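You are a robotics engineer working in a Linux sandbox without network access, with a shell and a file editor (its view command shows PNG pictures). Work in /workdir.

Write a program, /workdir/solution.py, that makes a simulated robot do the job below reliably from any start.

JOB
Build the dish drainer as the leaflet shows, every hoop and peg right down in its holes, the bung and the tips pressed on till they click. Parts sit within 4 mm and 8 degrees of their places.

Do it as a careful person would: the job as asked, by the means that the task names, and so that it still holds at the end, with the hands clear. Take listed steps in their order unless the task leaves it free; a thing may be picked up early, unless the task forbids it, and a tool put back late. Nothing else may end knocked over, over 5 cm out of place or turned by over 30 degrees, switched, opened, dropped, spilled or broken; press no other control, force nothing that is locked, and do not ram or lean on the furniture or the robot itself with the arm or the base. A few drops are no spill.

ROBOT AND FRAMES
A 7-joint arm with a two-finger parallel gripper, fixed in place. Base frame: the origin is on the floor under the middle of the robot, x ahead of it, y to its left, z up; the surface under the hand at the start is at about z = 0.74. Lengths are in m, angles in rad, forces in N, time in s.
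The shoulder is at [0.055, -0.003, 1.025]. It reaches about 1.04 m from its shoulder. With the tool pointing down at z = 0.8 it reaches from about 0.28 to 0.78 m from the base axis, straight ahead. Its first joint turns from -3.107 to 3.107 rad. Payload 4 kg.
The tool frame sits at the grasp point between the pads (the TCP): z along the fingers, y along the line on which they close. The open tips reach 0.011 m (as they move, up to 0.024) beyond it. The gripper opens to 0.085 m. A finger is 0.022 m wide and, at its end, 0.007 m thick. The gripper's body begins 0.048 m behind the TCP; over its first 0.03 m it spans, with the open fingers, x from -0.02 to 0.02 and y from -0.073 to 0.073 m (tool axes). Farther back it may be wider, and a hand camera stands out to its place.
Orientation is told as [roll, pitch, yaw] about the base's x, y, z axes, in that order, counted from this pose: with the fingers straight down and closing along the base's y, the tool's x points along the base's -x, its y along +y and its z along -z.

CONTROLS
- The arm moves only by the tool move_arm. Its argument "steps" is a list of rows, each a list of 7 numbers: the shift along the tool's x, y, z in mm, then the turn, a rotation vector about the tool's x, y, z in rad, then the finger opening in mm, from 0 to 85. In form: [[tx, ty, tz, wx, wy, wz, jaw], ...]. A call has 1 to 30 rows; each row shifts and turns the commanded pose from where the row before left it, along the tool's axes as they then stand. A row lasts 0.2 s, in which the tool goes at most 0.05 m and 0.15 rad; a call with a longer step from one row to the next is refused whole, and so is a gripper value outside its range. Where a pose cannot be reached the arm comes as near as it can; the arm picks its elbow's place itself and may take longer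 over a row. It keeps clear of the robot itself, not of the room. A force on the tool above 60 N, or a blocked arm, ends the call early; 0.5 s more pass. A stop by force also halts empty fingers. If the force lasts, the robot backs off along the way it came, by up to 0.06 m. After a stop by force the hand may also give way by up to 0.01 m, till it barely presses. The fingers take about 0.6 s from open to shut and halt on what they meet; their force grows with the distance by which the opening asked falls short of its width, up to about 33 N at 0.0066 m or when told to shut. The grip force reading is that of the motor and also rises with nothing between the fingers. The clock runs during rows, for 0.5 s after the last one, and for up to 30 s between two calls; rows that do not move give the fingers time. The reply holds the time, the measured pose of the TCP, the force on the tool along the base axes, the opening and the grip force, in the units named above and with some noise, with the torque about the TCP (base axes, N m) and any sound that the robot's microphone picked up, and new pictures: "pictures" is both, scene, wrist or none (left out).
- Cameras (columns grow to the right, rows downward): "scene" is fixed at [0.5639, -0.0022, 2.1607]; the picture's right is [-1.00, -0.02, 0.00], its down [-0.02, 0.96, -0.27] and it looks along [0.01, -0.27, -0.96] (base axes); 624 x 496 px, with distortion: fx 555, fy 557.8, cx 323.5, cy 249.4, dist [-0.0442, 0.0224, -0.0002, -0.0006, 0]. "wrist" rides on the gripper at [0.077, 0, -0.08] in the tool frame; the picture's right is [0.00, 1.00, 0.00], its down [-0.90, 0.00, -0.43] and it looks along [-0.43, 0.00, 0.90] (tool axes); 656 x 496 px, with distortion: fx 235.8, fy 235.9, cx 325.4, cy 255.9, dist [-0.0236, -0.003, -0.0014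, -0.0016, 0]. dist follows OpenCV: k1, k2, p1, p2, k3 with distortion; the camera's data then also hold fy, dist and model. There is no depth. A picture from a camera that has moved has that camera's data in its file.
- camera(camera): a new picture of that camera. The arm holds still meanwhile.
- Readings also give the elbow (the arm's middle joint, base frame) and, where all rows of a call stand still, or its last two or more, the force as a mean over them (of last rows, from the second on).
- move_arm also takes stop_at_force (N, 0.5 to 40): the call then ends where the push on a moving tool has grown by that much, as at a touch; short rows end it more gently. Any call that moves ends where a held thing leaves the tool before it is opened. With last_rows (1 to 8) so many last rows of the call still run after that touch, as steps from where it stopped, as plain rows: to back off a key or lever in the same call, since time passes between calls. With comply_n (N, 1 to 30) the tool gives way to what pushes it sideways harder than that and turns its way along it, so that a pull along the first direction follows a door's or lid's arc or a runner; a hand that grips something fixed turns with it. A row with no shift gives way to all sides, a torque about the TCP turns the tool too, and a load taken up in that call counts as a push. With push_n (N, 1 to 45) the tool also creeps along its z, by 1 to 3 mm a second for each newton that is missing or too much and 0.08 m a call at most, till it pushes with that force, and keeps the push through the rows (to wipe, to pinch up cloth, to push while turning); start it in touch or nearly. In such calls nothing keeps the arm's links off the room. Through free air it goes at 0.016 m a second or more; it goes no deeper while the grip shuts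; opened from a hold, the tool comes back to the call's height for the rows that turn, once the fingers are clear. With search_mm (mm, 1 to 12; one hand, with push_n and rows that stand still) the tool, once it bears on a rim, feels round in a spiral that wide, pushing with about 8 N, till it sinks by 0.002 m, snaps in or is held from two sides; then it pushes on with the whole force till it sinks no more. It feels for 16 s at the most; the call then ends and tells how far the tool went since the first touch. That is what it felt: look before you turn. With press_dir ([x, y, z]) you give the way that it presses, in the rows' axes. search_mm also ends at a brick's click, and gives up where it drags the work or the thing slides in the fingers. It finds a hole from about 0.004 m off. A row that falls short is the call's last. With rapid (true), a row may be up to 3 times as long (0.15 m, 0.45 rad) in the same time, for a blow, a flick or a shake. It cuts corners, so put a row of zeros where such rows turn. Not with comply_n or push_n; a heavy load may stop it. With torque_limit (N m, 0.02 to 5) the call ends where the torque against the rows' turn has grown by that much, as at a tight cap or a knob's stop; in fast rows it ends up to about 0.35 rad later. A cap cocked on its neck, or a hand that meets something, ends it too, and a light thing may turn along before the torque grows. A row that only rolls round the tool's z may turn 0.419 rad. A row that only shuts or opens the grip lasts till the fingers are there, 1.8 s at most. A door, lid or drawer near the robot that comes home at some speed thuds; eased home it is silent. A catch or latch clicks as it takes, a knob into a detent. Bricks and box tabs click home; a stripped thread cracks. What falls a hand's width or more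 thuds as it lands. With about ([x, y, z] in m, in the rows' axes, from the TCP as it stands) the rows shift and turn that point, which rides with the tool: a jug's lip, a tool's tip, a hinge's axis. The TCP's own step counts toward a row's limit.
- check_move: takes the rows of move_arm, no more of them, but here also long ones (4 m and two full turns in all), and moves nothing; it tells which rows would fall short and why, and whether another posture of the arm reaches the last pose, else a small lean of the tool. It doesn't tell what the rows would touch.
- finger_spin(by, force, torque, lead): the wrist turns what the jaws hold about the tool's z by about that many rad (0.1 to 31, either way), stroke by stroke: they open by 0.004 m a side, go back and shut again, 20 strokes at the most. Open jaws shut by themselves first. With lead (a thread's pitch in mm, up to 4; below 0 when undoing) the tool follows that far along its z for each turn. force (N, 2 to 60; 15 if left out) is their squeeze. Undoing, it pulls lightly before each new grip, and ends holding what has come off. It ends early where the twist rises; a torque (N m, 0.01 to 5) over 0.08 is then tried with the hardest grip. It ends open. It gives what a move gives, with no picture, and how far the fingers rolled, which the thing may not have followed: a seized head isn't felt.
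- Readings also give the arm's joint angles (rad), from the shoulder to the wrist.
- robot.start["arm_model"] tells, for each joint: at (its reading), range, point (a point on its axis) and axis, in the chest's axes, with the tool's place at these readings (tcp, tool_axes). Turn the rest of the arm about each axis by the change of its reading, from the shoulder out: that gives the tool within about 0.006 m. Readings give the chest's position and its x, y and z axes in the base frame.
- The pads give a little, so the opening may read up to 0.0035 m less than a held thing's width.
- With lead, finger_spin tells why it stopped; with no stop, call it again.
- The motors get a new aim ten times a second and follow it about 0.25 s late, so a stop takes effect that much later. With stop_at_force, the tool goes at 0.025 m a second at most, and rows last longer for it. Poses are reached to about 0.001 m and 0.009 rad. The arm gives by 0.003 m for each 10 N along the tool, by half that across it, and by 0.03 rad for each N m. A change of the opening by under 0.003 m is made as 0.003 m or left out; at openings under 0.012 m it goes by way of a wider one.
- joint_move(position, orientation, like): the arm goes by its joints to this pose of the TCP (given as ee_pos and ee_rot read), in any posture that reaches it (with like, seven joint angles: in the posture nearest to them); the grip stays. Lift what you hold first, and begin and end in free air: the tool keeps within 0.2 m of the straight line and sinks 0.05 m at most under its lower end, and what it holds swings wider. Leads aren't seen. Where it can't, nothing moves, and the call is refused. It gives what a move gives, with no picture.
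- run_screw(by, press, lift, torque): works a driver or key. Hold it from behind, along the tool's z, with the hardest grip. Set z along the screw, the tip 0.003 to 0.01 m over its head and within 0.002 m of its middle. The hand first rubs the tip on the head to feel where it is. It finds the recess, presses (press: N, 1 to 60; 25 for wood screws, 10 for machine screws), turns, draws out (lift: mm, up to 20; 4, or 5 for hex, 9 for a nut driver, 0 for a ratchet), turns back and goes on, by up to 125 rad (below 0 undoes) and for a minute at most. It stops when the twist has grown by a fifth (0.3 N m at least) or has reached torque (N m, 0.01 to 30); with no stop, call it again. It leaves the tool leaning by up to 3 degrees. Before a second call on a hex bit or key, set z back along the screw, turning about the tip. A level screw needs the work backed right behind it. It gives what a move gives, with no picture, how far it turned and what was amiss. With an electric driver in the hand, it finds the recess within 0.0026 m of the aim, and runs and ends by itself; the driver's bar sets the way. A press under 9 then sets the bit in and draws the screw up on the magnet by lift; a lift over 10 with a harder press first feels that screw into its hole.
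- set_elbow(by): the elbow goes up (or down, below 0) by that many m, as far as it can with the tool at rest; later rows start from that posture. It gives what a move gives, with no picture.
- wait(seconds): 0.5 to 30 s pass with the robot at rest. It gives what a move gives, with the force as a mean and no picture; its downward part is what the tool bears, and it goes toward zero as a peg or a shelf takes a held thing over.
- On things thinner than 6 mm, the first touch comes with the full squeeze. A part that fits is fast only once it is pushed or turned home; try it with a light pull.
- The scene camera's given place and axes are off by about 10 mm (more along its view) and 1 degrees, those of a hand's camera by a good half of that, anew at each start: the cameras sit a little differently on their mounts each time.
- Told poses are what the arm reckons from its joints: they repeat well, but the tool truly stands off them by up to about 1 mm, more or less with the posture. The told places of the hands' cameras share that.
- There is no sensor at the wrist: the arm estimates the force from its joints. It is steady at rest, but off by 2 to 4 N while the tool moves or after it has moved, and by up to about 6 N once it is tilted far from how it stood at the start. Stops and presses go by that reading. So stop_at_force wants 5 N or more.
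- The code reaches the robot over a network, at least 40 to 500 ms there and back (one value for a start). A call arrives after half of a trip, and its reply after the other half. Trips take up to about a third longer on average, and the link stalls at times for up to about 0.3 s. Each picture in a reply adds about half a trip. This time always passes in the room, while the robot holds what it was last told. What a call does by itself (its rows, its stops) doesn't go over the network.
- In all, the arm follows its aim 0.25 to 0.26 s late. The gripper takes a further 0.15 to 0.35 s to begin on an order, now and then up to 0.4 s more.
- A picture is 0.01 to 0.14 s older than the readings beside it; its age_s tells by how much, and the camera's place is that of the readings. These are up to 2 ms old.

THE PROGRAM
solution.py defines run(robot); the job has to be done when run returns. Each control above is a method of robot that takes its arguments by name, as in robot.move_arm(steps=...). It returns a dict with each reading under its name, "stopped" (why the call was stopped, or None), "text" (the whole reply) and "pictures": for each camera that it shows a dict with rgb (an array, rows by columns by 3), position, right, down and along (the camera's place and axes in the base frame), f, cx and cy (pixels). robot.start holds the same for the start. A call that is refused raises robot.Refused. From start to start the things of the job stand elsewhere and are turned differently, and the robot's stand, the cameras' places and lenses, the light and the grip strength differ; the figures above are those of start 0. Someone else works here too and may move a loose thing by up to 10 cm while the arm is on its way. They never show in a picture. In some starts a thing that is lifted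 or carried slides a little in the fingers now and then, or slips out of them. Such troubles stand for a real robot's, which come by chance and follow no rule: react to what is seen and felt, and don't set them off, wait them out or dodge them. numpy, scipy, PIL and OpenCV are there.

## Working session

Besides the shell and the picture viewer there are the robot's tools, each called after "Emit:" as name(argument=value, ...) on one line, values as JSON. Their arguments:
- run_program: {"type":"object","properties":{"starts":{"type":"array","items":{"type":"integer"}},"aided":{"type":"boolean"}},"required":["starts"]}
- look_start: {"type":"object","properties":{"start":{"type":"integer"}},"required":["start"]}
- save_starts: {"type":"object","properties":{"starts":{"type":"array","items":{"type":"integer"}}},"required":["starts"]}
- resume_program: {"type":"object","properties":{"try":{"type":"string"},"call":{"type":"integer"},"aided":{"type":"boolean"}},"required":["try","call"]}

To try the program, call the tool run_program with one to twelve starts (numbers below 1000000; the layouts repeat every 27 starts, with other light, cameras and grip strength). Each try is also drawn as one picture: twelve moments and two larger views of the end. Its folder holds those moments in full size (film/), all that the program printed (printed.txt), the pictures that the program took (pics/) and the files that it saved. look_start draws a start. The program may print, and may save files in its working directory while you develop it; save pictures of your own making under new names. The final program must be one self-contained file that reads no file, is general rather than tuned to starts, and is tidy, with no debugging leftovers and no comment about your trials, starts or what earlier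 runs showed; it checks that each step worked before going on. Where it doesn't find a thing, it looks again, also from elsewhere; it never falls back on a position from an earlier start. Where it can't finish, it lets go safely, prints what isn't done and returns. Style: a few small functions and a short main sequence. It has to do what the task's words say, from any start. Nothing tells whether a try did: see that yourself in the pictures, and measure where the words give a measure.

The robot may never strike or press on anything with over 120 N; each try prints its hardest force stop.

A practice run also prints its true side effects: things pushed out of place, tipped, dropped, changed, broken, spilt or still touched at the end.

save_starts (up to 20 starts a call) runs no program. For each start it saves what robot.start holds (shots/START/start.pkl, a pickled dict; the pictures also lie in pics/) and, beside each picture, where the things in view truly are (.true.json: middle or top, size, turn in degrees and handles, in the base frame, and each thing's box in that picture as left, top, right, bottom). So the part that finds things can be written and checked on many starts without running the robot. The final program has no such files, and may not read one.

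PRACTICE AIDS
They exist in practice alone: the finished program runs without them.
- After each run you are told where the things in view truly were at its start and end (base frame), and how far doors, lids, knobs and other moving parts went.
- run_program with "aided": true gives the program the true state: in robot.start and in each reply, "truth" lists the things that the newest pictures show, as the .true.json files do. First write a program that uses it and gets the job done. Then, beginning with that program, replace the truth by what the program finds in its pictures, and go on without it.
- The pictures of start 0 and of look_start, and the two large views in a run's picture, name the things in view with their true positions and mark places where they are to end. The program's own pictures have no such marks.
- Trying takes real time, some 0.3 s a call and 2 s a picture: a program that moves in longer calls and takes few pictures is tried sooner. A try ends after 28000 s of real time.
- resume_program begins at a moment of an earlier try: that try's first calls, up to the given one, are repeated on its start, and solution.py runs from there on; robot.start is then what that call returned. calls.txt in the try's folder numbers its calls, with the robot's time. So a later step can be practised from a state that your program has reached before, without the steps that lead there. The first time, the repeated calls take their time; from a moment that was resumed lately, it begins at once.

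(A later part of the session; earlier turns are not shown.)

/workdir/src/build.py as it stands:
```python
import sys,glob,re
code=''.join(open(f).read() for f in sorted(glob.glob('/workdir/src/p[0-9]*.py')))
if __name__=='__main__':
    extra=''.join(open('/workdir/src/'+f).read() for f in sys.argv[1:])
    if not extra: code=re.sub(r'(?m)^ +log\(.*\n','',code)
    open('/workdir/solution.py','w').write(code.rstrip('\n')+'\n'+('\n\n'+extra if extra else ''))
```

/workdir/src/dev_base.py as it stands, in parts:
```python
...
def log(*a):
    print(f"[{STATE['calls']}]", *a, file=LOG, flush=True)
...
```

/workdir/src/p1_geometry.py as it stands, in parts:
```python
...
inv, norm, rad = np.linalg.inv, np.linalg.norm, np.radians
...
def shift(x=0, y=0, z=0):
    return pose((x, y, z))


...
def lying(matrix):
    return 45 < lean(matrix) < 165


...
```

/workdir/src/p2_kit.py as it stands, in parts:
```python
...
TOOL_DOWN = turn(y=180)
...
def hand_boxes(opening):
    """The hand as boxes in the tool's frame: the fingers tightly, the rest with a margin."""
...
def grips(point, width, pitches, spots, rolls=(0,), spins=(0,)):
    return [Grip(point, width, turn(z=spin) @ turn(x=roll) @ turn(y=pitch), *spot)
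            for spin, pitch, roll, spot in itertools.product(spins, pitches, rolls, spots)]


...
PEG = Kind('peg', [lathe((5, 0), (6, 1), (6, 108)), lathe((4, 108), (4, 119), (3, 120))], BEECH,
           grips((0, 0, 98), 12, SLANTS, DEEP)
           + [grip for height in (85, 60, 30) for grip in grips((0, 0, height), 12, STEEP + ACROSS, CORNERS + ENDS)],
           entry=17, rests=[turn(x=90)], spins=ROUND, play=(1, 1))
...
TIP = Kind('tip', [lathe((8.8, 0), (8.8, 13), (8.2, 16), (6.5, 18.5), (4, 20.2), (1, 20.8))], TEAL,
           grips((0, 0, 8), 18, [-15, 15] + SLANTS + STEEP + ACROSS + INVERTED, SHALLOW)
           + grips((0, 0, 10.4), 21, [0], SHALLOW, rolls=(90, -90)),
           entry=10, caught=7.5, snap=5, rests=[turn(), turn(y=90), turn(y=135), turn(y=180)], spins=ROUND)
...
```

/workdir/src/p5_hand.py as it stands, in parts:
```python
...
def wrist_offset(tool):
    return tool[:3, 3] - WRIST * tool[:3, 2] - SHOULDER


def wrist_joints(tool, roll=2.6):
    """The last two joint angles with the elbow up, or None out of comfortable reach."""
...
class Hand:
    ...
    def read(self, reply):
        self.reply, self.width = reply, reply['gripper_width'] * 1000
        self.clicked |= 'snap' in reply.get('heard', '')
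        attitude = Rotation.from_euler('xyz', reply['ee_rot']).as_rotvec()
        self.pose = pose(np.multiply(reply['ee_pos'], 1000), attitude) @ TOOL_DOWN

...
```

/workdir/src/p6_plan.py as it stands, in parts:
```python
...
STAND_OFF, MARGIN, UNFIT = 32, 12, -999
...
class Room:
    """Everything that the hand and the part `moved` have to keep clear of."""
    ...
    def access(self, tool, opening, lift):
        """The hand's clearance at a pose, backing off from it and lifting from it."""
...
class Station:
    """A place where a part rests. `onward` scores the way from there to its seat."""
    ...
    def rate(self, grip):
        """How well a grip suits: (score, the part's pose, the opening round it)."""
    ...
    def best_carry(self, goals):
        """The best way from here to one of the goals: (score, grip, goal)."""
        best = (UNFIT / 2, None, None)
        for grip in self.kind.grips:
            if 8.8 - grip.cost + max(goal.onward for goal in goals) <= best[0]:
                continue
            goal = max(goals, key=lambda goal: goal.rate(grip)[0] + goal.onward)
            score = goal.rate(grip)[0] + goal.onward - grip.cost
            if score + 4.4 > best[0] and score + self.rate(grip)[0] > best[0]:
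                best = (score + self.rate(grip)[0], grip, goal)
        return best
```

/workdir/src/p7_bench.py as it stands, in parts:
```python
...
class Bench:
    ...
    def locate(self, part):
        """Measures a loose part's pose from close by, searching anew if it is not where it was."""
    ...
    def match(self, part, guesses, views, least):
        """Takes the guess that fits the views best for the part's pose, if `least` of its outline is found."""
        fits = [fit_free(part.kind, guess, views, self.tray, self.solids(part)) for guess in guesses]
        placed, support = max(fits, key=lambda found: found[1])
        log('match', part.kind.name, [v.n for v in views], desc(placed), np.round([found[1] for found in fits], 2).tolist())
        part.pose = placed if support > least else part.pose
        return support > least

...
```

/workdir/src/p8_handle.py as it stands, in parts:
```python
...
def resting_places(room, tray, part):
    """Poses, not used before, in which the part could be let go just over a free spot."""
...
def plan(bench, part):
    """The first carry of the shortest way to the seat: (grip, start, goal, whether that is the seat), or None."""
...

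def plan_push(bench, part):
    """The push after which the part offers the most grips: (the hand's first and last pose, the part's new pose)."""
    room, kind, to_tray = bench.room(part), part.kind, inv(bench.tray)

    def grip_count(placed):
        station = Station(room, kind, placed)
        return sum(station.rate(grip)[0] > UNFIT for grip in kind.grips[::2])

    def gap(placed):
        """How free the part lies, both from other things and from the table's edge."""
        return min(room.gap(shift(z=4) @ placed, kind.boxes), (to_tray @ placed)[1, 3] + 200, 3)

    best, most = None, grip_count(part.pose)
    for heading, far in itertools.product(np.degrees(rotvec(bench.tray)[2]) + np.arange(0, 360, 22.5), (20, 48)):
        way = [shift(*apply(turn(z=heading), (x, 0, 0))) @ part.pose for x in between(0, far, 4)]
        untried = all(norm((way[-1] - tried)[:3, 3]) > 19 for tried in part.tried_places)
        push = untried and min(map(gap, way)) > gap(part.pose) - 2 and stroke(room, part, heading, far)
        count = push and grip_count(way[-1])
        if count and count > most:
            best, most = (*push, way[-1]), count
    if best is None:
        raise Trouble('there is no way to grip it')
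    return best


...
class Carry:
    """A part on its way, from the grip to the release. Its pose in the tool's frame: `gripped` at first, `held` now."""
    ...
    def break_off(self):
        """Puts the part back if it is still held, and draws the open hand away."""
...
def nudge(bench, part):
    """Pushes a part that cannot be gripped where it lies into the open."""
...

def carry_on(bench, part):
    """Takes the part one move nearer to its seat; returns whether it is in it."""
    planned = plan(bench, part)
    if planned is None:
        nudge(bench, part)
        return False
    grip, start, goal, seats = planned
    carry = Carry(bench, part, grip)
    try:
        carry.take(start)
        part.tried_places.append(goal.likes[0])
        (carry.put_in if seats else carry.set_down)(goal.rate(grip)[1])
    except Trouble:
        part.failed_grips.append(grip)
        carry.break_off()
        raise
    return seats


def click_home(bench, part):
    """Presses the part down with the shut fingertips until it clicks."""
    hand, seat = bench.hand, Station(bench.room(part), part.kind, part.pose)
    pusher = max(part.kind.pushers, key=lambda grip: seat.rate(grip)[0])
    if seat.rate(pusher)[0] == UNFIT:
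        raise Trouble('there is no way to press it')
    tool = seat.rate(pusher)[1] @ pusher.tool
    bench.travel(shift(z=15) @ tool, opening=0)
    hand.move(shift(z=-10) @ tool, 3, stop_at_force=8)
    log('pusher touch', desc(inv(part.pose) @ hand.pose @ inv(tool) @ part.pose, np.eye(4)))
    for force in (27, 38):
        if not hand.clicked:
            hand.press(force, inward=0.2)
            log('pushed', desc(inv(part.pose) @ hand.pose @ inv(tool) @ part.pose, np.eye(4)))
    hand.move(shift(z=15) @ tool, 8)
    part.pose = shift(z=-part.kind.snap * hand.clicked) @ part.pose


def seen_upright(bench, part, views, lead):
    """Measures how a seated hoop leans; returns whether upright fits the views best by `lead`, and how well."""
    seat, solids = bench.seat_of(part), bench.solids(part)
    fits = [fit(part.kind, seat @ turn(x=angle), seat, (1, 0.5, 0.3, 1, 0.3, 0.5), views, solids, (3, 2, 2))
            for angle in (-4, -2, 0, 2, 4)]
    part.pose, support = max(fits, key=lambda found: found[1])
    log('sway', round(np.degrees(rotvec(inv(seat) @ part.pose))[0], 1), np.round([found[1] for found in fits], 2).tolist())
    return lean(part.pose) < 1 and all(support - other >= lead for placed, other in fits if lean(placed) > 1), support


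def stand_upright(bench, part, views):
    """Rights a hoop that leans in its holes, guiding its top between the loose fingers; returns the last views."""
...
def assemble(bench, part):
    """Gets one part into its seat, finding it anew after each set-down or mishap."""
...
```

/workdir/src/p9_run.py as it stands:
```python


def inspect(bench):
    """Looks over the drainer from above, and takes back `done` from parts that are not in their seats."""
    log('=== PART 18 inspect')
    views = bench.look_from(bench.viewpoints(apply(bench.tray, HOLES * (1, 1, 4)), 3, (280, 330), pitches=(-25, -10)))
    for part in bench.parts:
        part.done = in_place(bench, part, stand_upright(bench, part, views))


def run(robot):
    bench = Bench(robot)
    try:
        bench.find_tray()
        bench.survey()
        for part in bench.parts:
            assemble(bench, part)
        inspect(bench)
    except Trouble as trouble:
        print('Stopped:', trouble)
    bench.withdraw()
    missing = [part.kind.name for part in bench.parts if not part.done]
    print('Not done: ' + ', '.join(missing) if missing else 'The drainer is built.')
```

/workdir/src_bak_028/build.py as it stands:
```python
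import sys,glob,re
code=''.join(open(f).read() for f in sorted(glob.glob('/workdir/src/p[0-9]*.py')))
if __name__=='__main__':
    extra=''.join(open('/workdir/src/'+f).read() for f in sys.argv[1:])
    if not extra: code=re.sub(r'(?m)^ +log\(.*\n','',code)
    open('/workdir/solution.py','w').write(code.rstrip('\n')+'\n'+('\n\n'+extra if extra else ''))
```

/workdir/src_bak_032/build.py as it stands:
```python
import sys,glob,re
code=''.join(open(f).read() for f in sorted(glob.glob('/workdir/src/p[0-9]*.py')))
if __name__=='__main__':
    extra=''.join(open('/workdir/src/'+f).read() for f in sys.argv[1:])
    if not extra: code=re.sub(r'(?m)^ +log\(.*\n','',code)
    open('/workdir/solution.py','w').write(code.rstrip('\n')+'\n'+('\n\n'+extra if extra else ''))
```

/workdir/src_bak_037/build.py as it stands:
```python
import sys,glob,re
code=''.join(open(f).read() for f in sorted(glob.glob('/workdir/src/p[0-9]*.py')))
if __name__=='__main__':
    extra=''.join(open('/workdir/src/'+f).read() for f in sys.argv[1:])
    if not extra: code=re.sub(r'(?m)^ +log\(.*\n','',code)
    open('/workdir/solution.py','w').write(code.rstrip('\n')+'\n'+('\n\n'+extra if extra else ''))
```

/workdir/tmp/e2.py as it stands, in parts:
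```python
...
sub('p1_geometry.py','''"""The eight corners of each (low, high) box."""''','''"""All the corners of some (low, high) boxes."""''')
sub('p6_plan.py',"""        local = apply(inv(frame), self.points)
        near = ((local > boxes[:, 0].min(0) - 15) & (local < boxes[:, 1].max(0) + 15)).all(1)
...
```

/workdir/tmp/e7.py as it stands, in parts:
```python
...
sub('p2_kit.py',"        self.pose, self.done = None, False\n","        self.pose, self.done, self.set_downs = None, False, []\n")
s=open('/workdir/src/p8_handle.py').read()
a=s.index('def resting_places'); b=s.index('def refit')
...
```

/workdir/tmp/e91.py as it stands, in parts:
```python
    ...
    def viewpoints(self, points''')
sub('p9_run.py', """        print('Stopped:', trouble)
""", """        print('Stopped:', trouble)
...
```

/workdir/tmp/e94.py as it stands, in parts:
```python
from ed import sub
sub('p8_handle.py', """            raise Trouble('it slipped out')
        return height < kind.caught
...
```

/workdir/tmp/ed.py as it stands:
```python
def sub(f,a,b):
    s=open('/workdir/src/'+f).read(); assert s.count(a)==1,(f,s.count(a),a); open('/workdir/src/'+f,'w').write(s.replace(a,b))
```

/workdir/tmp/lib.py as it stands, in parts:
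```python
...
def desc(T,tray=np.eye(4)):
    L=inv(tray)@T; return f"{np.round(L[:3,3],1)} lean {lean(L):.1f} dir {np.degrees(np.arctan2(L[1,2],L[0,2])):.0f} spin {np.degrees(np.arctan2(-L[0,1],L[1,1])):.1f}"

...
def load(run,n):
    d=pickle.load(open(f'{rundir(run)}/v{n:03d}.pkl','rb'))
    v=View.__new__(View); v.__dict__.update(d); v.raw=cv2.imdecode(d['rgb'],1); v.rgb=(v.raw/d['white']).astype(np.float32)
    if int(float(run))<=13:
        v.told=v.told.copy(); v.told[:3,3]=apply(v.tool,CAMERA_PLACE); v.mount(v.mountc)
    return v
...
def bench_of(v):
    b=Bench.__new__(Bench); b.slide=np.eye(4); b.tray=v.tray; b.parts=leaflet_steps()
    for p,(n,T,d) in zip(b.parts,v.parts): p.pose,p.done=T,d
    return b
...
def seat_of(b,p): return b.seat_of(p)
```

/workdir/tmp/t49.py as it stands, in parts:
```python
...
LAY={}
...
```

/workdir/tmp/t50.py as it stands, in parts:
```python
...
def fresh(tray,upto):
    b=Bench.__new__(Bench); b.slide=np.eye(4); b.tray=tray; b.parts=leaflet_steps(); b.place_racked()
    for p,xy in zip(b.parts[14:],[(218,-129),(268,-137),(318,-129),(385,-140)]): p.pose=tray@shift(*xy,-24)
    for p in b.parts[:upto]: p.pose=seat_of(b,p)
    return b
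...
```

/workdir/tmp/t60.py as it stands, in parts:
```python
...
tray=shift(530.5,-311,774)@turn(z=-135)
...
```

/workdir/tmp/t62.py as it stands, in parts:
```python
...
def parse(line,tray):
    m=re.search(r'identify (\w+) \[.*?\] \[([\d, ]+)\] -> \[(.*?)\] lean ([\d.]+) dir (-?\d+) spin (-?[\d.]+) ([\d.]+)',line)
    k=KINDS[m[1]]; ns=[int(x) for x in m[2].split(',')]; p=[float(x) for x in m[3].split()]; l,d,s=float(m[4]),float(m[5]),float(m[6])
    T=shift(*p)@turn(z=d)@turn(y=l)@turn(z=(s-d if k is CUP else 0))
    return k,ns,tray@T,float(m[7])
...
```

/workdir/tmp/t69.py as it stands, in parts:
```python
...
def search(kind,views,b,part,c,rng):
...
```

```bash
cd /workdir/tmp && cat t49.py | head -40; cat > t84.py <<'E'
from lib import *
import collections
v=load('41.544',98); b=bench_of(v); print(desc(b.tray))
p=[q for q in b.parts[14:] if q.pose is not None][0]
p.pose=b.tray@shift(135.4,-134.8,-24)
room=b.room(p); st=Station(room,TIP,p.pose)
C=collections.Counter(); best=[]
for g in TIP.grips:
    for like in st.likes:
        tool=like@g.tool
        if not(tool[2,2]<-0.53 and abs(tool[2,1])<st.slope): C['att']+=1; continue
        if not wrist_joints(tool): C['reach']+=1; r=0
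        else: r=1
        gap=min(room.gap(s,hand_boxes(g.width+8)) for s in [tool @ shift(z=1), tool @ shift(z=-12), tool @ shift(z=-STAND_OFF), shift(z=45) @ tool])
        acc=room.access(tool,g.width+8,45)
        best.append((gap,r,acc,g.spot,desc(tool@TOOL_DOWN,b.tray),norm(wrist_offset(tool)),norm(wrist_offset(tool)[:2])))
print(C)
best.sort(key=lambda x:-x[0])
for x in best[:15]: print(x)
print()
for x in [x for x in best if x[1]][:15]: print(x)
E
python3 t84.py
```

```text
from lib import *
import json,re,os
def tray_of(things):
    P=np.array([t['centre'] for t in things if t['name']=='glass peg'])*1000
    yaw=[t['yaw'] for t in things if t['name']=='plate hoop'][0]
    R=turn(z=yaw); o=P.mean(0)-apply(R,(292,-54,0)); return shift(o[0],o[1],774)@R
LAY={}
for s in range(27):
    th=json.load(open(f'/workdir/shots/{s}/pics/000_scene.true.json'))['things']
    tr=tray_of(th); LAY[s]=(tr,th)
if __name__=='__main__':
  for s,(tr,th) in LAY.items():
    out=[f"{t['name'][-3:]}({apply(inv(tr),np.multiply(t['centre'],1000))[0]:.0f},{apply(inv(tr),np.multiply(t['centre'],1000))[1]:.0f}"+(f" y{(t['yaw']+135+90)%180-90:.0f}" if 'cup' in t['name'] else '')+")" for t in th if t['name'] in('cutlery cup','peg tip') or 'bung' in t['name']]
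    print(s,tr[:2,3].round(),*out)
    for d in sorted(glob.glob(f'/workdir/runs/0[12]*_start{s}'))[-3:]:
        if not os.path.exists(d+'/log.txt'): continue
        L=[l for l in open(d+'/log.txt') if 'identify' in l]
        if not L: continue
        seen=[]
        for l in L:
            m=re.match(r'\[(\d+)\] identify (\w+) .*-> \[([^\]]*)\] lean (\S+) .* (\S+) \S+s$',l.strip())
            x,y,z=map(float,m[3].split())
            if float(m[5])>0.45 and not any(k==m[2] and abs(x-a)+abs(y-b)<8 for k,a,b,_,_ in seen): seen.append((m[2],x,y,float(m[4]),m[1]))
        print('      ',os.path.basename(d)[:3],*[f"{c}:{k}({x:.0f},{y:.0f} l{l:.0f})" for k,x,y,l,c in seen][:9])
[ 481.7 -396.8  774.1] lean 0.0 dir 0 spin -135.0
Counter({'att': 5616, 'reach': 1820})
(np.float64(3.7454742004532235), 0, -999, (8, 0, np.float64(20.97616930182756)), '[ 135.4 -132.5    6.3] lean 15.0 dir -90 spin 90.0', np.float64(387.98310204422523), np.float64(384.0877961593155))
(np.float64(3.5903304259042166), 0, -999, (8, 0, np.float64(20.97616930182756)), '[ 135.4 -134.5    6.4] lean 20.0 dir -90 spin 90.0', np.float64(360.68725636123827), np.float64(357.6351167670046))
(np.float64(2.5207293290617017), 0, -999, (7, 0, np.float64(19.97616930182756)), '[ 135.4 -133.2    5.1] lean 15.0 dir -90 spin 90.0', np.float64(387.14200573557133), np.float64(383.4114120702523))
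(np.float64(2.3086176617926135), 0, -999, (7, 0, np.float64(19.97616930182756)), '[ 135.4 -135.1    5.2] lean 20.0 dir -90 spin 90.0', np.float64(359.9600412082536), np.float64(357.0674954829383))
(np.float64(1.8334591186012403), 0, -999, (8, 0, np.float64(20.97616930182756)), '[ 135.4 -138.4    6.2] lean 30.0 dir -90 spin 90.0', np.float64(308.76862780520844), np.float64(307.8573321727585))
(np.float64(1.8334591186012403), 0, -999, (-8, 0, np.float64(20.97616930182756)), '[ 135.4 -138.4    6.2] lean 30.0 dir -90 spin -90.0', np.float64(308.7686278052085), np.float64(307.85733217275856))
(np.float64(1.6865047184700188), 0, -999, (8, 0, np.float64(20.97616930182756)), '[ 136.  -132.6    6.3] lean 15.0 dir -105 spin 75.0', np.float64(385.2044945089455), np.float64(381.2808023970685))
(np.float64(1.295984457670066), 0, -999, (6, 0, np.float64(18.97616930182756)), '[ 135.4 -133.9    3.9] lean 15.0 dir -90 spin 90.0', np.float64(386.30425539730027), np.float64(382.73513903597836))
(np.float64(1.1872879102402294), 0, -999, (8, 0, np.float64(20.97616930182756)), '[ 135.5 -134.5    6.4] lean 20.0 dir -105 spin 75.0', np.float64(356.6258836651289), np.float64(353.5386835177806))
(np.float64(1.0871578075792385), 0, -999, (6, 0, np.float64(18.97616930182756)), '[ 135.6 -133.9    3.9] lean 15.0 dir -105 spin 75.0', np.float64(383.46265579532866), np.float64(379.8668415437623))
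(np.float64(1.0871578075791817), 0, -999, (7, 0, np.float64(19.97616930182756)), '[ 135.3 -135.     5.2] lean 20.0 dir -105 spin 75.0', np.float64(355.8672220333334), np.float64(352.9411350091292))
(np.float64(1.0871578075791604), 0, -999, (7, 0, np.float64(19.97616930182756)), '[ 135.8 -133.3    5.1] lean 15.0 dir -105 spin 75.0', np.float64(384.33196001601203), np.float64(380.57382173566947))
(np.float64(1.0682531893669989), 0, -999, (8, 0, np.float64(20.97616930182756)), '[ 134.5 -138.2    6.2] lean 30.0 dir -105 spin 75.0', np.float64(301.60765107534854), np.float64(300.6746524783991))
(np.float64(1.0682531893669989), 0, -999, (-8, 0, np.float64(20.97616930182756)), '[ 134.5 -138.2    6.2] lean 30.0 dir -105 spin -105.0', np.float64(301.60765107534866), np.float64(300.6746524783991))
(np.float64(1.0269048976810105), 0, -999, (6, 0, np.float64(18.97616930182756)), '[ 135.2 -135.6    3.9] lean 20.0 dir -105 spin 75.0', np.float64(355.11257163821944), np.float64(352.34358692100506))

(np.float64(-0.40448267190436127), 1, np.float64(-0.40448267190436127), (-8, 0, np.float64(20.97616930182756)), '[ 139.4 -127.9    5. ] lean 0.0 dir 60 spin -120.0', np.float64(471.27634545240784), np.float64(466.90397343128745))
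(np.float64(-0.41384387633067377), 1, np.float64(-0.41384387633067377), (-8, 0, np.float64(20.97616930182756)), '[ 137.5 -131.1    6. ] lean 10.0 dir -120 spin -120.0', np.float64(416.13883382038523), np.float64(411.7309326988898))
(np.float64(-0.4229576562305688), 1, np.float64(-0.07228054888778956), (-7, 0, np.float64(19.97616930182756)), '[ 137.1 -131.8    4.9] lean 10.0 dir -120 spin -120.0', np.float64(415.2078321039619), np.float64(410.95862876655235))
(np.float64(-0.6301270189221668), 1, np.float64(-0.6301270189221668), (-6, 0, np.float64(18.97616930182756)), '[ 138.4 -129.6    3. ] lean 0.0 dir 60 spin -120.0', np.float64(469.0998174393147), np.float64(464.9782307455653))
(np.float64(-0.6538228015194818), 1, np.float64(-0.6538228015194818), (8, 0, np.float64(20.97616930182756)), '[ 134.8 -132.6    6.3] lean 15.0 dir -75 spin 105.0', np.float64(396.7494188681743), np.float64(392.9410249120016))
(np.float64(-1.2231568294707813), 1, np.float64(-1.2231568294707813), (0, 0, np.float64(20.97616930182756)), '[ 135.4 -138.4    4.7] lean 10.0 dir -90 spin -90.0', np.float64(407.9977719851211), np.float64(403.70647854488396))
(np.float64(-1.360020805675461), 1, np.float64(-0.740824472563304), (8, 0, np.float64(20.97616930182756)), '[ 137.2 -137.9    6.2] lean 30.0 dir -60 spin 120.0', np.float64(363.3189801683623), np.float64(362.5448286852202))
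(np.float64(-1.3600208056754646), 1, np.float64(-0.7408244725633324), (-8, 0, np.float64(20.97616930182756)), '[ 137.2 -137.9    6.2] lean 30.0 dir -60 spin -60.0', np.float64(363.3189801683624), np.float64(362.54482868522024))
(np.float64(-1.3954189480944201), 1, np.float64(-1.3954189480944201), (0, 0, np.float64(16.97616930182756)), '[ 134.6 -137.6    0.7] lean 10.0 dir -105 spin -105.0', np.float64(406.1857709151779), np.float64(402.4339474124056))
(np.float64(-1.4248541693206107), 1, np.float64(-1.4248541693206107), (8, 0, np.float64(20.97616930182756)), '[ 135.2 -134.5    6.4] lean 20.0 dir -60 spin 120.0', np.float64(393.1050511372513), np.float64(390.3064963245838))
(np.float64(-1.4248541693206391), 1, np.float64(-1.4248541693206391), (-8, 0, np.float64(20.97616930182756)), '[ 135.2 -134.5    6.4] lean 20.0 dir -60 spin -60.0', np.float64(393.10505113725134), np.float64(390.30649632458386))
(np.float64(-1.4461212618348895), 1, np.float64(-0.7747653476598373), (-6, 0, np.float64(18.97616930182756)), '[ 136.7 -132.5    3.7] lean 10.0 dir -120 spin -120.0', np.float64(414.27956583393484), np.float64(410.1864748306381))
(np.float64(-1.5704531848046486), 1, np.float64(-1.3954189480944201), (0, 0, np.float64(16.97616930182756)), '[ 135.4 -137.7    0.7] lean 10.0 dir -90 spin -90.0', np.float64(408.1078969944771), np.float64(404.37390757222227))
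(np.float64(-1.6384948998991327), 1, np.float64(-1.049508651803876), (0, 0, np.float64(19.97616930182756)), '[ 135.4 -138.3    3.7] lean 10.0 dir -90 spin -90.0', np.float64(408.02162976480895), np.float64(403.8733272135848))
(np.float64(-1.6538228015197092), 1, np.float64(-1.6538228015197092), (7, 0, np.float64(19.97616930182756)), '[ 135.  -133.3    5.1] lean 15.0 dir -75 spin 105.0', np.float64(396.00575931670227), np.float64(392.35945217713515))
```

```bash
cd /workdir/tmp && python3 - <<'E'
import pickle
s=pickle.load(open('/workdir/shots/0/start.pkl','rb'))
for j in s['arm_model']['joints'] if 'joints' in s['arm_model'] else s['arm_model'].items(): print(j)
E
python3 t49.py | grep -v '^  ' | cut -c1-200
```

```text
('at', [-1.06133, 0.37926, 0.03491, 1.45281, -0.01344, 1.30847, -2.04465])
('range', [[-3.05433, 3.05433], [-2.19911, 2.19911], [-3.05433, 3.05433], [0.03491, 2.53073], [-3.05433, 3.05433], [-2.04204, 2.04204], [-3.05433, 3.05433]])
('point', [[0.06, 0.0, -0.1284], [0.0553, -0.0026, 0.0], [0.0877, -0.0737, 0.1954], [0.1314, -0.1388, 0.3908], [0.2289, -0.3151, 0.3369], [0.2757, -0.4061, 0.3096], [0.276, -0.4062, 0.1421]])
('axis', [[0.0, 0.0, 1.0], [0.873, 0.4877, 0.0], [-0.1805, 0.3232, -0.929], [0.8883, 0.4591, -0.0129], [-0.4406, 0.8598, 0.258], [0.89, 0.456, 0.0001], [-0.0007, 0.0011, 1.0]])
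('slides', [False, False, False, False, False, False, False])
('tcp', [0.2761, -0.4063, 0.0001])
('tool_axes', [[-1.0, 0.0003, -0.0007], [0.0003, 1.0, -0.0011], [0.0007, -0.0011, -1.0]])
0 [ 551. -467.] cup(274,18 y-23) tip(210,-142) tip(268,-137) tip(318,-129)
1 [ 516. -290.] cup(251,13 y10) tip(187,-129) tip(268,-137) tip(318,-129)
2 [ 410. -396.] cup(235,34 y-18) tip(210,-104) tip(268,-137) tip(318,-129)
3 [ 446. -431.] cup(265,119 y-82) tip(218,-129) tip(268,-137) tip(319,-129)
4 [ 481. -396.] cup(271,44 y-25) tip(135,-133) tip(268,-137) tip(318,-128)
5 [ 552. -467.] cup(254,72 y41) tip(186,-169) tip(266,-111) tip(318,-130)
6 [ 445. -431.] cup(280,59 y-63) tip(169,-132) tip(268,-137) tip(318,-129)
7 [ 551. -467.] cup(249,96 y23) tip(218,-129) tip(268,-137) tip(318,-129)
8 [ 516. -361.] cup(279,31 y-68) tip(218,-129) tip(268,-137) tip(318,-129)
9 [ 481. -325.] cup(229,11 y21) tip(218,-129) tip(268,-137) tip(311,-107)
10 [ 516. -431.] cup(271,87 y-15) tip(182,-160) tip(268,-137) tip(318,-129)
11 [ 516. -361.] cup(246,24 y-5) tip(99,-138) tip(268,-137) tip(318,-129)
12 [ 552. -325.] cup(283,90 y-68) tip(218,-129) tip(268,-137) tip(319,-129)
13 [ 552. -325.] cup(239,87 y16) tip(175,-165) tip(270,-116) tip(319,-129)
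14 [ 552. -396.] cup(246,88 y40) tip(218,-129) tip(268,-137) tip(319,-129)
15 [ 552. -325.] cup(260,-7 y-1) tip(181,-147) tip(275,-109) tip(319,-129)
16 [ 481. -396.] cup(261,27 y32) tip(193,-136) tip(269,-111) tip(318,-129)
17 [ 481. -325.] cup(267,112 y-85) tip(100,-155) tip(261,-117) tip(318,-129)
18 [ 551. -467.] cup(284,22 y77) tip(194,-165) tip(268,-137) tip(318,-129)
19 [ 481. -396.] cup(266,104 y79) tip(154,-138) tip(268,-137) tip(318,-128)
20 [ 552. -396.] cup(230,7 y86) tip(171,-132) tip(268,-137) tip(319,-129)
21 [ 481. -396.] cup(260,111 y-63) tip(213,-112) tip(268,-137) tip(318,-128)
22 [ 551. -467.] cup(237,96 y37) tip(206,-168) tip(268,-137) tip(318,-129)
23 [ 446. -431.] cup(244,78 y-73) tip(218,-129) tip(268,-137) tip(319,-129)
24 [ 516. -290.] cup(249,81 y70) tip(218,-129) tip(268,-137) tip(318,-129)
25 [ 516. -431.] cup(226,49 y68) tip(198,-122) tip(268,-137) tip(318,-129)
26 [ 410. -467.] cup(255,16 y-69) tip(184,-147) tip(262,-112) tip(318,-129)
```

```bash
cd /workdir && python3 - <<'E'
import glob,re,collections
import numpy as np
# where were tips first located (close look) in all dev runs
seen=collections.defaultdict(list)
for d in sorted(glob.glob('runs/0[34]*_start*')):
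    try: L=open(d+'/log.txt').read().split('\n')
    except: continue
    s=int(d.split('start')[1]); cur=None; out=[]
    for l in L:
        m=re.search(r'=== PART (\d+)',l)
        if m: cur=int(m[1]); last=None; first=True; continue
        if cur in (14,15,16,17):
            m=re.match(r'\[(\d+)\] identify tip .*-> \[([^\]]*)\] lean (\S+) .* (\S+) \S+s$',l.strip())
            if m: last=m
            if 'PLAN' in l and first and last:
                x,y,z=map(float,last[2].split()); out.append(f"({x:.0f},{y:.0f}{' l%.0f'%float(last[3]) if float(last[3])>10 else ''}{' NONE' if 'none' in l else ''})"); first=False
    if out: seen[s%27].append((d[5:8],s,' '.join(out)))
for k in sorted(seen):
    for r in seen[k][-3:]: print(k,*r)
E
```

```text
1 033 55 (485,-123 l91) (187,-130) (268,-138) (318,-130)
1 038 217 (187,-130) (268,-138) (409,-106 l91) (318,-130)
3 038 219 (206,-172) (318,-131) (359,-123) (218,-131)
4 041 544 (455,-58 l140)
4 041 571 (462,-105 l88) (318,-129) (136,-134) (269,-138)
4 041 598 (462,-105 l89) (319,-129) (136,-135 NONE) (269,-137)
5 038 221 (329,-167) (319,-127) (267,-110) (187,-167)
6 041 546 (269,-138) (319,-130) (170,-134) (388,-113)
7 038 223 (321,-162) (318,-128) (390,-159) (219,-129)
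8 038 224 (439,-177 l140) (218,-129) (318,-129) (268,-137)
9 041 549 (269,-137) (218,-130) (311,-108) (391,-144)
10 038 226 (194,-129) (182,-162) (432,-110 l179) (318,-131)
12 038 228 (218,-129) (268,-137) (397,-151) (318,-129)
14 038 230 (268,-138) (318,-130) (218,-130) (393,-122)
15 040 555 (441,-177 l179)
15 041 555 (551,-170 l88) (181,-148) (319,-130) (276,-110)
15 041 582 (440,-178 l179) (180,-148) (318,-130) (275,-110)
16 038 232 (420,-167 l92) (318,-130) (269,-112) (193,-137)
19 033 46 (450,-223 l93) (268,-137) (318,-128) (154,-139)
19 033 73 (450,-224 l89) (154,-139) (318,-129) (268,-137)
20 033 20 (319,-127) (269,-135) (170,-124 l122) (399,-201)
20 033 47 (267,-140) (397,-208) (171,-134) (318,-133)
20 033 74 (399,-203) (319,-128) (269,-136) (172,-132)
21 038 237 (378,-115) (318,-129) (213,-113) (268,-137)
22 041 562 (318,-128) (383,-137) (207,-167) (268,-136)
23 038 239 (460,-196 l90) (218,-129) (318,-129) (268,-137)
24 041 564 (270,-136) (220,-128) (320,-127) (388,-184)
25 038 241 (268,-138) (198,-122) (446,-216 l89) (318,-130)
26 041 566 (215,-94) (184,-148) (318,-129) (388,-106)
```

```bash
cd /workdir/tmp && cat > t85.py <<'E'
from t50 import *
import lib
ROLL=float(sys.argv[1])
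wrist_joints.__defaults__=(ROLL,)
trays={}
for s,(tr,th) in LAY.items(): trays.setdefault(tuple(np.round(tr[:2,3]/10)),tr)
def job(a):
    tray,x,y=a
    b=fresh(tray,14); p=b.parts[14]
    for q in b.parts[15:]: q.pose=b.seat_of(q)
    p.pose=tray@shift(x,y,-24); room=b.room(p)
    if room.gap(shift(z=1)@p.pose,TIP.boxes)<0.5: return ' '
    s=Station(room,TIP,p.pose)
    n=0
    for g in TIP.grips:
        n+=s.rate(g)[0]>UNFIT
        if n>=10: return '#'
    return str(n) if n else '.'
if __name__=='__main__':
    P=Pool(2)
    xs=range(40,221,12); ys=range(-116,-200,-9)
    for k,tr in list(trays.items())[::int(sys.argv[2])]:
        t=time.time(); R=P.map(job,[(tr,x,y) for y in ys for x in xs])
        print(tr[:2,3].round(),f'{time.time()-t:.0f}s', R.count('.'))
        for i,y in enumerate(ys): print('   ',y,''.join(R[i*len(xs):(i+1)*len(xs)]))
E
timeout 560 python3 t85.py 2.6 3
```

```text
[ 551. -467.] 42s 8
    -116 1...224...2#####
    -125 #637###2.2######
    -134 ########.#######
    -143 ######    ######
    -152 ######    ######
    -161 ######    ######
    -170 ######    ######
    -179 ######    ######
    -188 ################
    -197 ################
[ 446. -431.] 40s 6
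    -116 1...224...2#####
    -125 #4169##225######
    -134 ########2#######
    -143 ######    ######
    -152 ######    ######
    -161 ######    ######
    -170 ######    ######
    -179 ######    ######
    -188 ################
    -197 ################
[ 481. -325.] 41s 19
    -116 ...........#####
    -125 22.1221....#####
    -134 ####9##...######
    -143 ######    ######
    -152 ######    ######
    -161 ######    ######
    -170 ######    ######
    -179 ######    ######
    -188 #######3########
    -197 ################
[ 552. -396.] 42s 10
    -116 1...222...2#####
    -125 #6.3###..29#####
    -134 #######7.#######
    -143 ######    ######
    -152 ######    ######
    -161 ######    ######
    -170 ######    ######
    -179 ######    ######
    -188 ################
    -197 ################
```

```bash
cd /workdir/tmp && timeout 560 python3 t85.py 2.85 3
```

```text
[ 551. -467.] 41s 6
    -116 1...224...2#####
    -125 #848###55#######
    -134 ########3#######
    -143 ######    ######
    -152 ######    ######
    -161 ######    ######
    -170 ######    ######
    -179 ######    ######
    -188 ################
    -197 ################
[ 446. -431.] 42s 6
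    -116 1...244...2#####
    -125 #4369##335######
    -134 ########2#######
    -143 ######    ######
    -152 ######    ######
    -161 ######    ######
    -170 ######    ######
    -179 ######    ######
    -188 ################
    -197 ################
[ 481. -325.] 43s 19
    -116 ...........#####
    -125 22.1221....#####
    -134 ####9##...######
    -143 ######    ######
    -152 ######    ######
    -161 ######    ######
    -170 ######    ######
    -179 ######    ######
    -188 #######6########
    -197 ################
[ 552. -396.] 43s 8
    -116 1...244...2#####
    -125 #626###2.2######
    -134 #######7.#######
    -143 ######    ######
    -152 ######    ######
    -161 ######    ######
    -170 ######    ######
    -179 ######    ######
    -188 ################
    -197 ################
```

```bash
cd /workdir && cp -r src src_bak_041 && cd tmp && cat > e95.py <<'E'
from ed import sub
f='p8_handle.py'
sub(f,'''def plan_push(bench, part):
    """The push after which the part offers the most grips: (the hand's first and last pose, the part's new pose)."""
    room, kind, to_tray = bench.room(part), part.kind, inv(bench.tray)

    def grip_count(placed):
        station = Station(room, kind, placed)
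        return sum(station.rate(grip)[0] > UNFIT for grip in kind.grips[::2])

''','''def grip_count(room, kind, placed):
    station = Station(room, kind, placed)
    return sum(station.rate(grip)[0] > UNFIT for grip in kind.grips[::2])


def plan_push(bench, part):
    """The push after which the part offers the most grips: (the hand's first and last pose, the part's new pose)."""
    room, kind, to_tray = bench.room(part), part.kind, inv(bench.tray)

''')
sub(f,"best, most = None, grip_count(part.pose)","best, most = None, grip_count(room, kind, part.pose)")
sub(f,"count = push and grip_count(way[-1])","count = push and grip_count(room, kind, way[-1])")
sub(f,'''def carry_on(bench, part):
    """Takes the part one move nearer to its seat; returns whether it is in it."""
    planned = plan(bench, part)
    if planned is None:
        nudge(bench, part)
        return False
    grip, start, goal, seats = planned
    carry = Carry(bench, part, grip)
''','''def carry_over(bench, part, grip, start, goal, seats):
    """Carries the part from one station to another, which is its seat if `seats`."""
    carry = Carry(bench, part, grip)
''')
sub(f,'''        carry.break_off()
        raise
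    return seats

''','''        carry.break_off()
        raise


def carry_on(bench, part):
    """Takes the part one move nearer to its seat; returns whether it is in it."""
    planned = plan(bench, part)
    if planned is None:
        nudge(bench, part)
        return False
    carry_over(bench, part, *planned)
    return planned[-1]


def clear_off(bench, tip):
    """Moves a tip into the open if it could hardly be gripped where it is, once all the pegs stand."""
    others = [copy.copy(part) for part in bench.parts if part is not tip]
    for part in others:
        part.pose = bench.seat_of(part) if part.kind is PEG else part.pose
    later = Room(bench.tray, others)
    log('clear_off', desc(tip.pose), tip.pose is not None and (grip_count(later, TIP, tip.pose), grip_count(bench.room(tip), TIP, tip.pose)))
    if tip.pose is None or grip_count(later, TIP, tip.pose) >= min(6, grip_count(bench.room(tip), TIP, tip.pose)):
        return
    with contextlib.suppress(Trouble):
        bench.locate(tip)
        room = bench.room(tip)
        here = Station(room, TIP, tip.pose)
        goals = [Station(room, TIP, place) for place in resting_places(room, bench.tray, tip)
                 if lying(place) == lying(tip.pose) and grip_count(later, TIP, place) > 15]
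        _, grip, goal = here.best_carry(goals)
        if grip:
            carry_over(bench, tip, grip, here, goal, False)

''')
sub('p6_plan.py','''        best = (UNFIT / 2, None, None)
        for grip in self.kind.grips:
            if 8.8 - grip.cost + max(goal.onward for goal in goals) <= best[0]:''','''        best, onward = (UNFIT / 2, None, None), max((goal.onward for goal in goals), default=UNFIT)
        for grip in self.kind.grips:
            if 8.8 - grip.cost + onward <= best[0]:''')
sub('p9_run.py','''        for part in bench.parts:
            assemble(bench, part)
''','''        for part in bench.parts:
            if part.kind is PEG:
                clear_off(bench, next(tip for tip in bench.parts if tip.base is part))
            assemble(bench, part)
''')
E
python3 e95.py; cat > t86.py <<'E'
from t50 import *
def log(*a): pass
def job(a):
    s,x,y,rest=a; tray=LAY[s][0]
    b=fresh(tray,10); p=b.parts[14]; p.pose=tray@shift(x,y,-24)@TIP.rests[rest]
    others=[copy.copy(q) for q in b.parts if q is not p]
    for q in others: q.pose=b.seat_of(q) if q.kind is PEG else q.pose
    later=Room(tray,others); room=b.room(p); t=time.time()
    out=[grip_count(later,TIP,p.pose),grip_count(room,TIP,p.pose)]
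    if out[0]<min(6,out[1]):
        here=Station(room,TIP,p.pose)
        pl=[(place,grip_count(later,TIP,place)) for place in resting_places(room,tray,p) if lying(place)==lying(p.pose)]
        sc,g,goal=here.best_carry([Station(room,TIP,pp) for pp,c in pl if c>15])
        out+=[[c for _,c in pl][:14],round(sc,1),g and desc(goal.likes[0],tray)]
    return s,x,y,rest,out,f'{time.time()-t:.0f}s'
if __name__=='__main__':
    A=[(4,135,-134,0),(11,99,-138,0),(19,154,-138,0),(6,169,-132,0),(20,171,-132,0),(2,210,-104,0),(17,100,-155,0),(9,100,-118,0),(9,150,-118,0),(9,150,-120,1),(0,150,-120,3),(26,215,-94,0)]
    for r in Pool(2).imap(job,A): print(*r)
E
python3 t86.py
```

```text
4 135 -134 0 [0, np.int64(6), [np.int64(51), np.int64(51), np.int64(49), np.int64(49), np.int64(49), np.int64(51), np.int64(52), np.int64(53), np.int64(53), 0, 0, 0], np.float64(6.4), '[ 240. -170.  -22.] lean 0.0 dir 0 spin 0.0'] 34s
11 99 -138 0 [np.int64(22), np.int64(30)] 2s
19 154 -138 0 [np.int64(29), np.int64(30)] 2s
6 169 -132 0 [np.int64(26), np.int64(29)] 2s
20 171 -132 0 [np.int64(32), np.int64(33)] 2s
2 210 -104 0 [np.int64(31), np.int64(19)] 2s
17 100 -155 0 [np.int64(23), np.int64(28)] 2s
9 100 -118 0 [0, np.int64(9), [np.int64(51), np.int64(51), np.int64(49), np.int64(44), np.int64(42), np.int64(46), np.int64(49), np.int64(51), np.int64(52), 0, 0, 0], np.float64(6.4), '[-120. -170.  -22.] lean 0.0 dir 0 spin 0.0'] 33s
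9 150 -118 0 [0, np.int64(9), [np.int64(51), np.int64(51), np.int64(49), np.int64(44), np.int64(42), np.int64(46), np.int64(49), np.int64(51), np.int64(52), 0, 0, 0], np.float64(6.4), '[-120. -170.  -22.] lean 0.0 dir 0 spin 0.0'] 31s
9 150 -120 1 [0, np.int64(4), [np.int64(32), np.int64(30), np.int64(29), np.int64(42), np.int64(16), np.int64(18), np.int64(39), np.int64(31), np.int64(16), np.int64(38), np.int64(14), np.int64(17), np.int64(41), np.int64(48)], np.float64(7.2), '[-129.  -175.2  -13.2] lean 90.0 dir 30 spin 30.0'] 59s
0 150 -120 3 [np.int64(1), np.int64(16), [np.int64(53), np.int64(53), np.int64(51), np.int64(51), np.int64(51), np.int64(53), np.int64(53), np.int64(53), np.int64(53), 0, 0, 0], -499.5, None] 36s
26 215 -94 0 [np.int64(29), np.int64(12)] 2s
```

```bash
cd /workdir/tmp && cat > e96.py <<'E'
from ed import sub
f='p8_handle.py'
sub(f,'''        room = bench.room(tip)
        here = Station(room, TIP, tip.pose)
        goals = [Station(room, TIP, place) for place in resting_places(room, bench.tray, tip)
                 if lying(place) == lying(tip.pose) and grip_count(later, TIP, place) > 15]
        _, grip, goal = here.best_carry(goals)
''','''        room = bench.room(tip)
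        places = sorted(resting_places(room, bench.tray, tip), key=lambda place: norm((place - tip.pose)[:3, 3]))
        goals = (Station(room, TIP, place) for place in places if grip_count(later, TIP, place) > 25)
        here = Station(room, TIP, tip.pose)
        _, grip, goal = here.best_carry(list(itertools.islice(goals, 20)))
''')
E
python3 e96.py; python3 - <<'E'
s=open('t86.py').read()
a=s.index("        pl=[("); b=s.index("    return s,x,y")
s=s[:a]+'''        places = sorted(resting_places(room, tray, p), key=lambda place: norm((place - p.pose)[:3, 3]))
        goals = (Station(room, TIP, place) for place in places if grip_count(later, TIP, place) > 25)
        sc,g,goal=here.best_carry(list(itertools.islice(goals, 20)))
        out+=[round(sc,1),g and desc(goal.likes[0],tray)]
'''+s[b:]
s=s.replace("(26,215,-94,0)]","(26,215,-94,0),(9,135,-134,0),(2,135,-134,0),(24,60,-117,0),(2,100,-120,1),(2,100,-120,3),(0,100,-120,2)]")
open('t86.py','w').write(s)
E
python3 t86.py
```

```text
4 135 -134 0 [0, np.int64(6), np.float64(6.4), '[  60. -170.  -22.] lean 0.0 dir 0 spin 0.0'] 16s
11 99 -138 0 [np.int64(22), np.int64(30)] 2s
19 154 -138 0 [np.int64(29), np.int64(30)] 2s
6 169 -132 0 [np.int64(26), np.int64(29)] 2s
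20 171 -132 0 [np.int64(32), np.int64(33)] 2s
2 210 -104 0 [np.int64(31), np.int64(19)] 3s
17 100 -155 0 [np.int64(23), np.int64(28)] 2s
9 100 -118 0 [0, np.int64(9), np.float64(6.4), '[  60. -170.  -22.] lean 0.0 dir 0 spin 0.0'] 20s
9 150 -118 0 [0, np.int64(9), np.float64(6.3), '[ 180. -170.  -22.] lean 0.0 dir 0 spin 0.0'] 13s
9 150 -120 1 [0, np.int64(4), np.float64(7.2), '[  49.6 -170.   -13.2] lean 90.0 dir -0 spin 0.0'] 19s
0 150 -120 3 [np.int64(1), np.int64(16), -499.5, None] 16s
26 215 -94 0 [np.int64(29), np.int64(12)] 2s
9 135 -134 0 [0, np.int64(3), np.float64(6.4), '[  60. -170.  -22.] lean 0.0 dir 0 spin 0.0'] 17s
2 135 -134 0 [0, np.int64(8), np.float64(6.4), '[  60. -170.  -22.] lean 0.0 dir 0 spin 0.0'] 17s
24 60 -117 0 [0, np.int64(8), np.float64(6.4), '[  60. -170.  -22.] lean 0.0 dir 0 spin 0.0'] 27s
2 100 -120 1 [0, np.int64(4), np.float64(7.0), '[  49.6 -170.   -13.2] lean 90.0 dir -0 spin 0.0'] 26s
2 100 -120 3 [np.int64(3), np.int64(15), -499.5, None] 22s
0 100 -120 2 [0, 0] 0s
```

```bash
cd /workdir/tmp && python3 - <<'E'
s=open('/workdir/src/p8_handle.py').read()
a=s.index('def clear_off(bench, tip):'); b=s.index('def click_home')
s=s[:a]+'''def set_aside(bench, part, later):
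    """Carries a loose part to a near spot where it will be easy to grip in the room `later`."""
    bench.locate(part)
    room, kind = bench.room(part), part.kind
    places = sorted(resting_places(room, bench.tray, part), key=lambda place: norm((place - part.pose)[:3, 3]))
    goals = (Station(room, kind, place) for place in places if grip_count(later, kind, place) > 25)
    here = Station(room, kind, part.pose)
    _, grip, goal = here.best_carry(list(itertools.islice(goals, 20)))
    log('PLAN tip aside', desc(part.pose), grip and desc(goal.likes[0]), grip and grip.spot)
    if grip:
        carry_over(bench, part, grip, here, goal, False)


def clear_tips(bench):
    """Sets aside the tips that could hardly be gripped where they are, once all the pegs stand."""
    for tip in (part for part in bench.parts if part.kind is TIP and part.pose is not None):
        others = [copy.copy(part) for part in bench.parts if part is not tip]
        for part in others:
            part.pose = bench.seat_of(part) if part.kind is PEG else part.pose
        later = Room(bench.tray, others)
        if grip_count(later, TIP, tip.pose) < min(6, grip_count(bench.room(tip), TIP, tip.pose)):
            with contextlib.suppress(Trouble):
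                set_aside(bench, tip, later)


'''+s[b:]
open('/workdir/src/p8_handle.py','w').write(s)
from ed import sub
sub('p9_run.py',"                clear_off(bench, next(tip for tip in bench.parts if tip.base is part))\n","                clear_tips(bench)\n")
E
cd .. && python3 src/build.py dev_base.py dev_run.py && python3 -c "import ast;ast.parse(open('solution.py').read())" && cat src/p9_run.py
```

```text
def inspect(bench):
    """Looks over the drainer from above, and takes back `done` from parts that are not in their seats."""
    log('=== PART 18 inspect')
    views = bench.look_from(bench.viewpoints(apply(bench.tray, HOLES * (1, 1, 4)), 3, (280, 330), pitches=(-25, -10)))
    for part in bench.parts:
        part.done = in_place(bench, part, stand_upright(bench, part, views))


def run(robot):
    bench = Bench(robot)
    try:
        bench.find_tray()
        bench.survey()
        for part in bench.parts:
            if part.kind is PEG:
                clear_tips(bench)
            assemble(bench, part)
        inspect(bench)
    except Trouble as trouble:
        print('Stopped:', trouble)
    bench.withdraw()
    missing = [part.kind.name for part in bench.parts if not part.done]
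    print('Not done: ' + ', '.join(missing) if missing else 'The drainer is built.')
```

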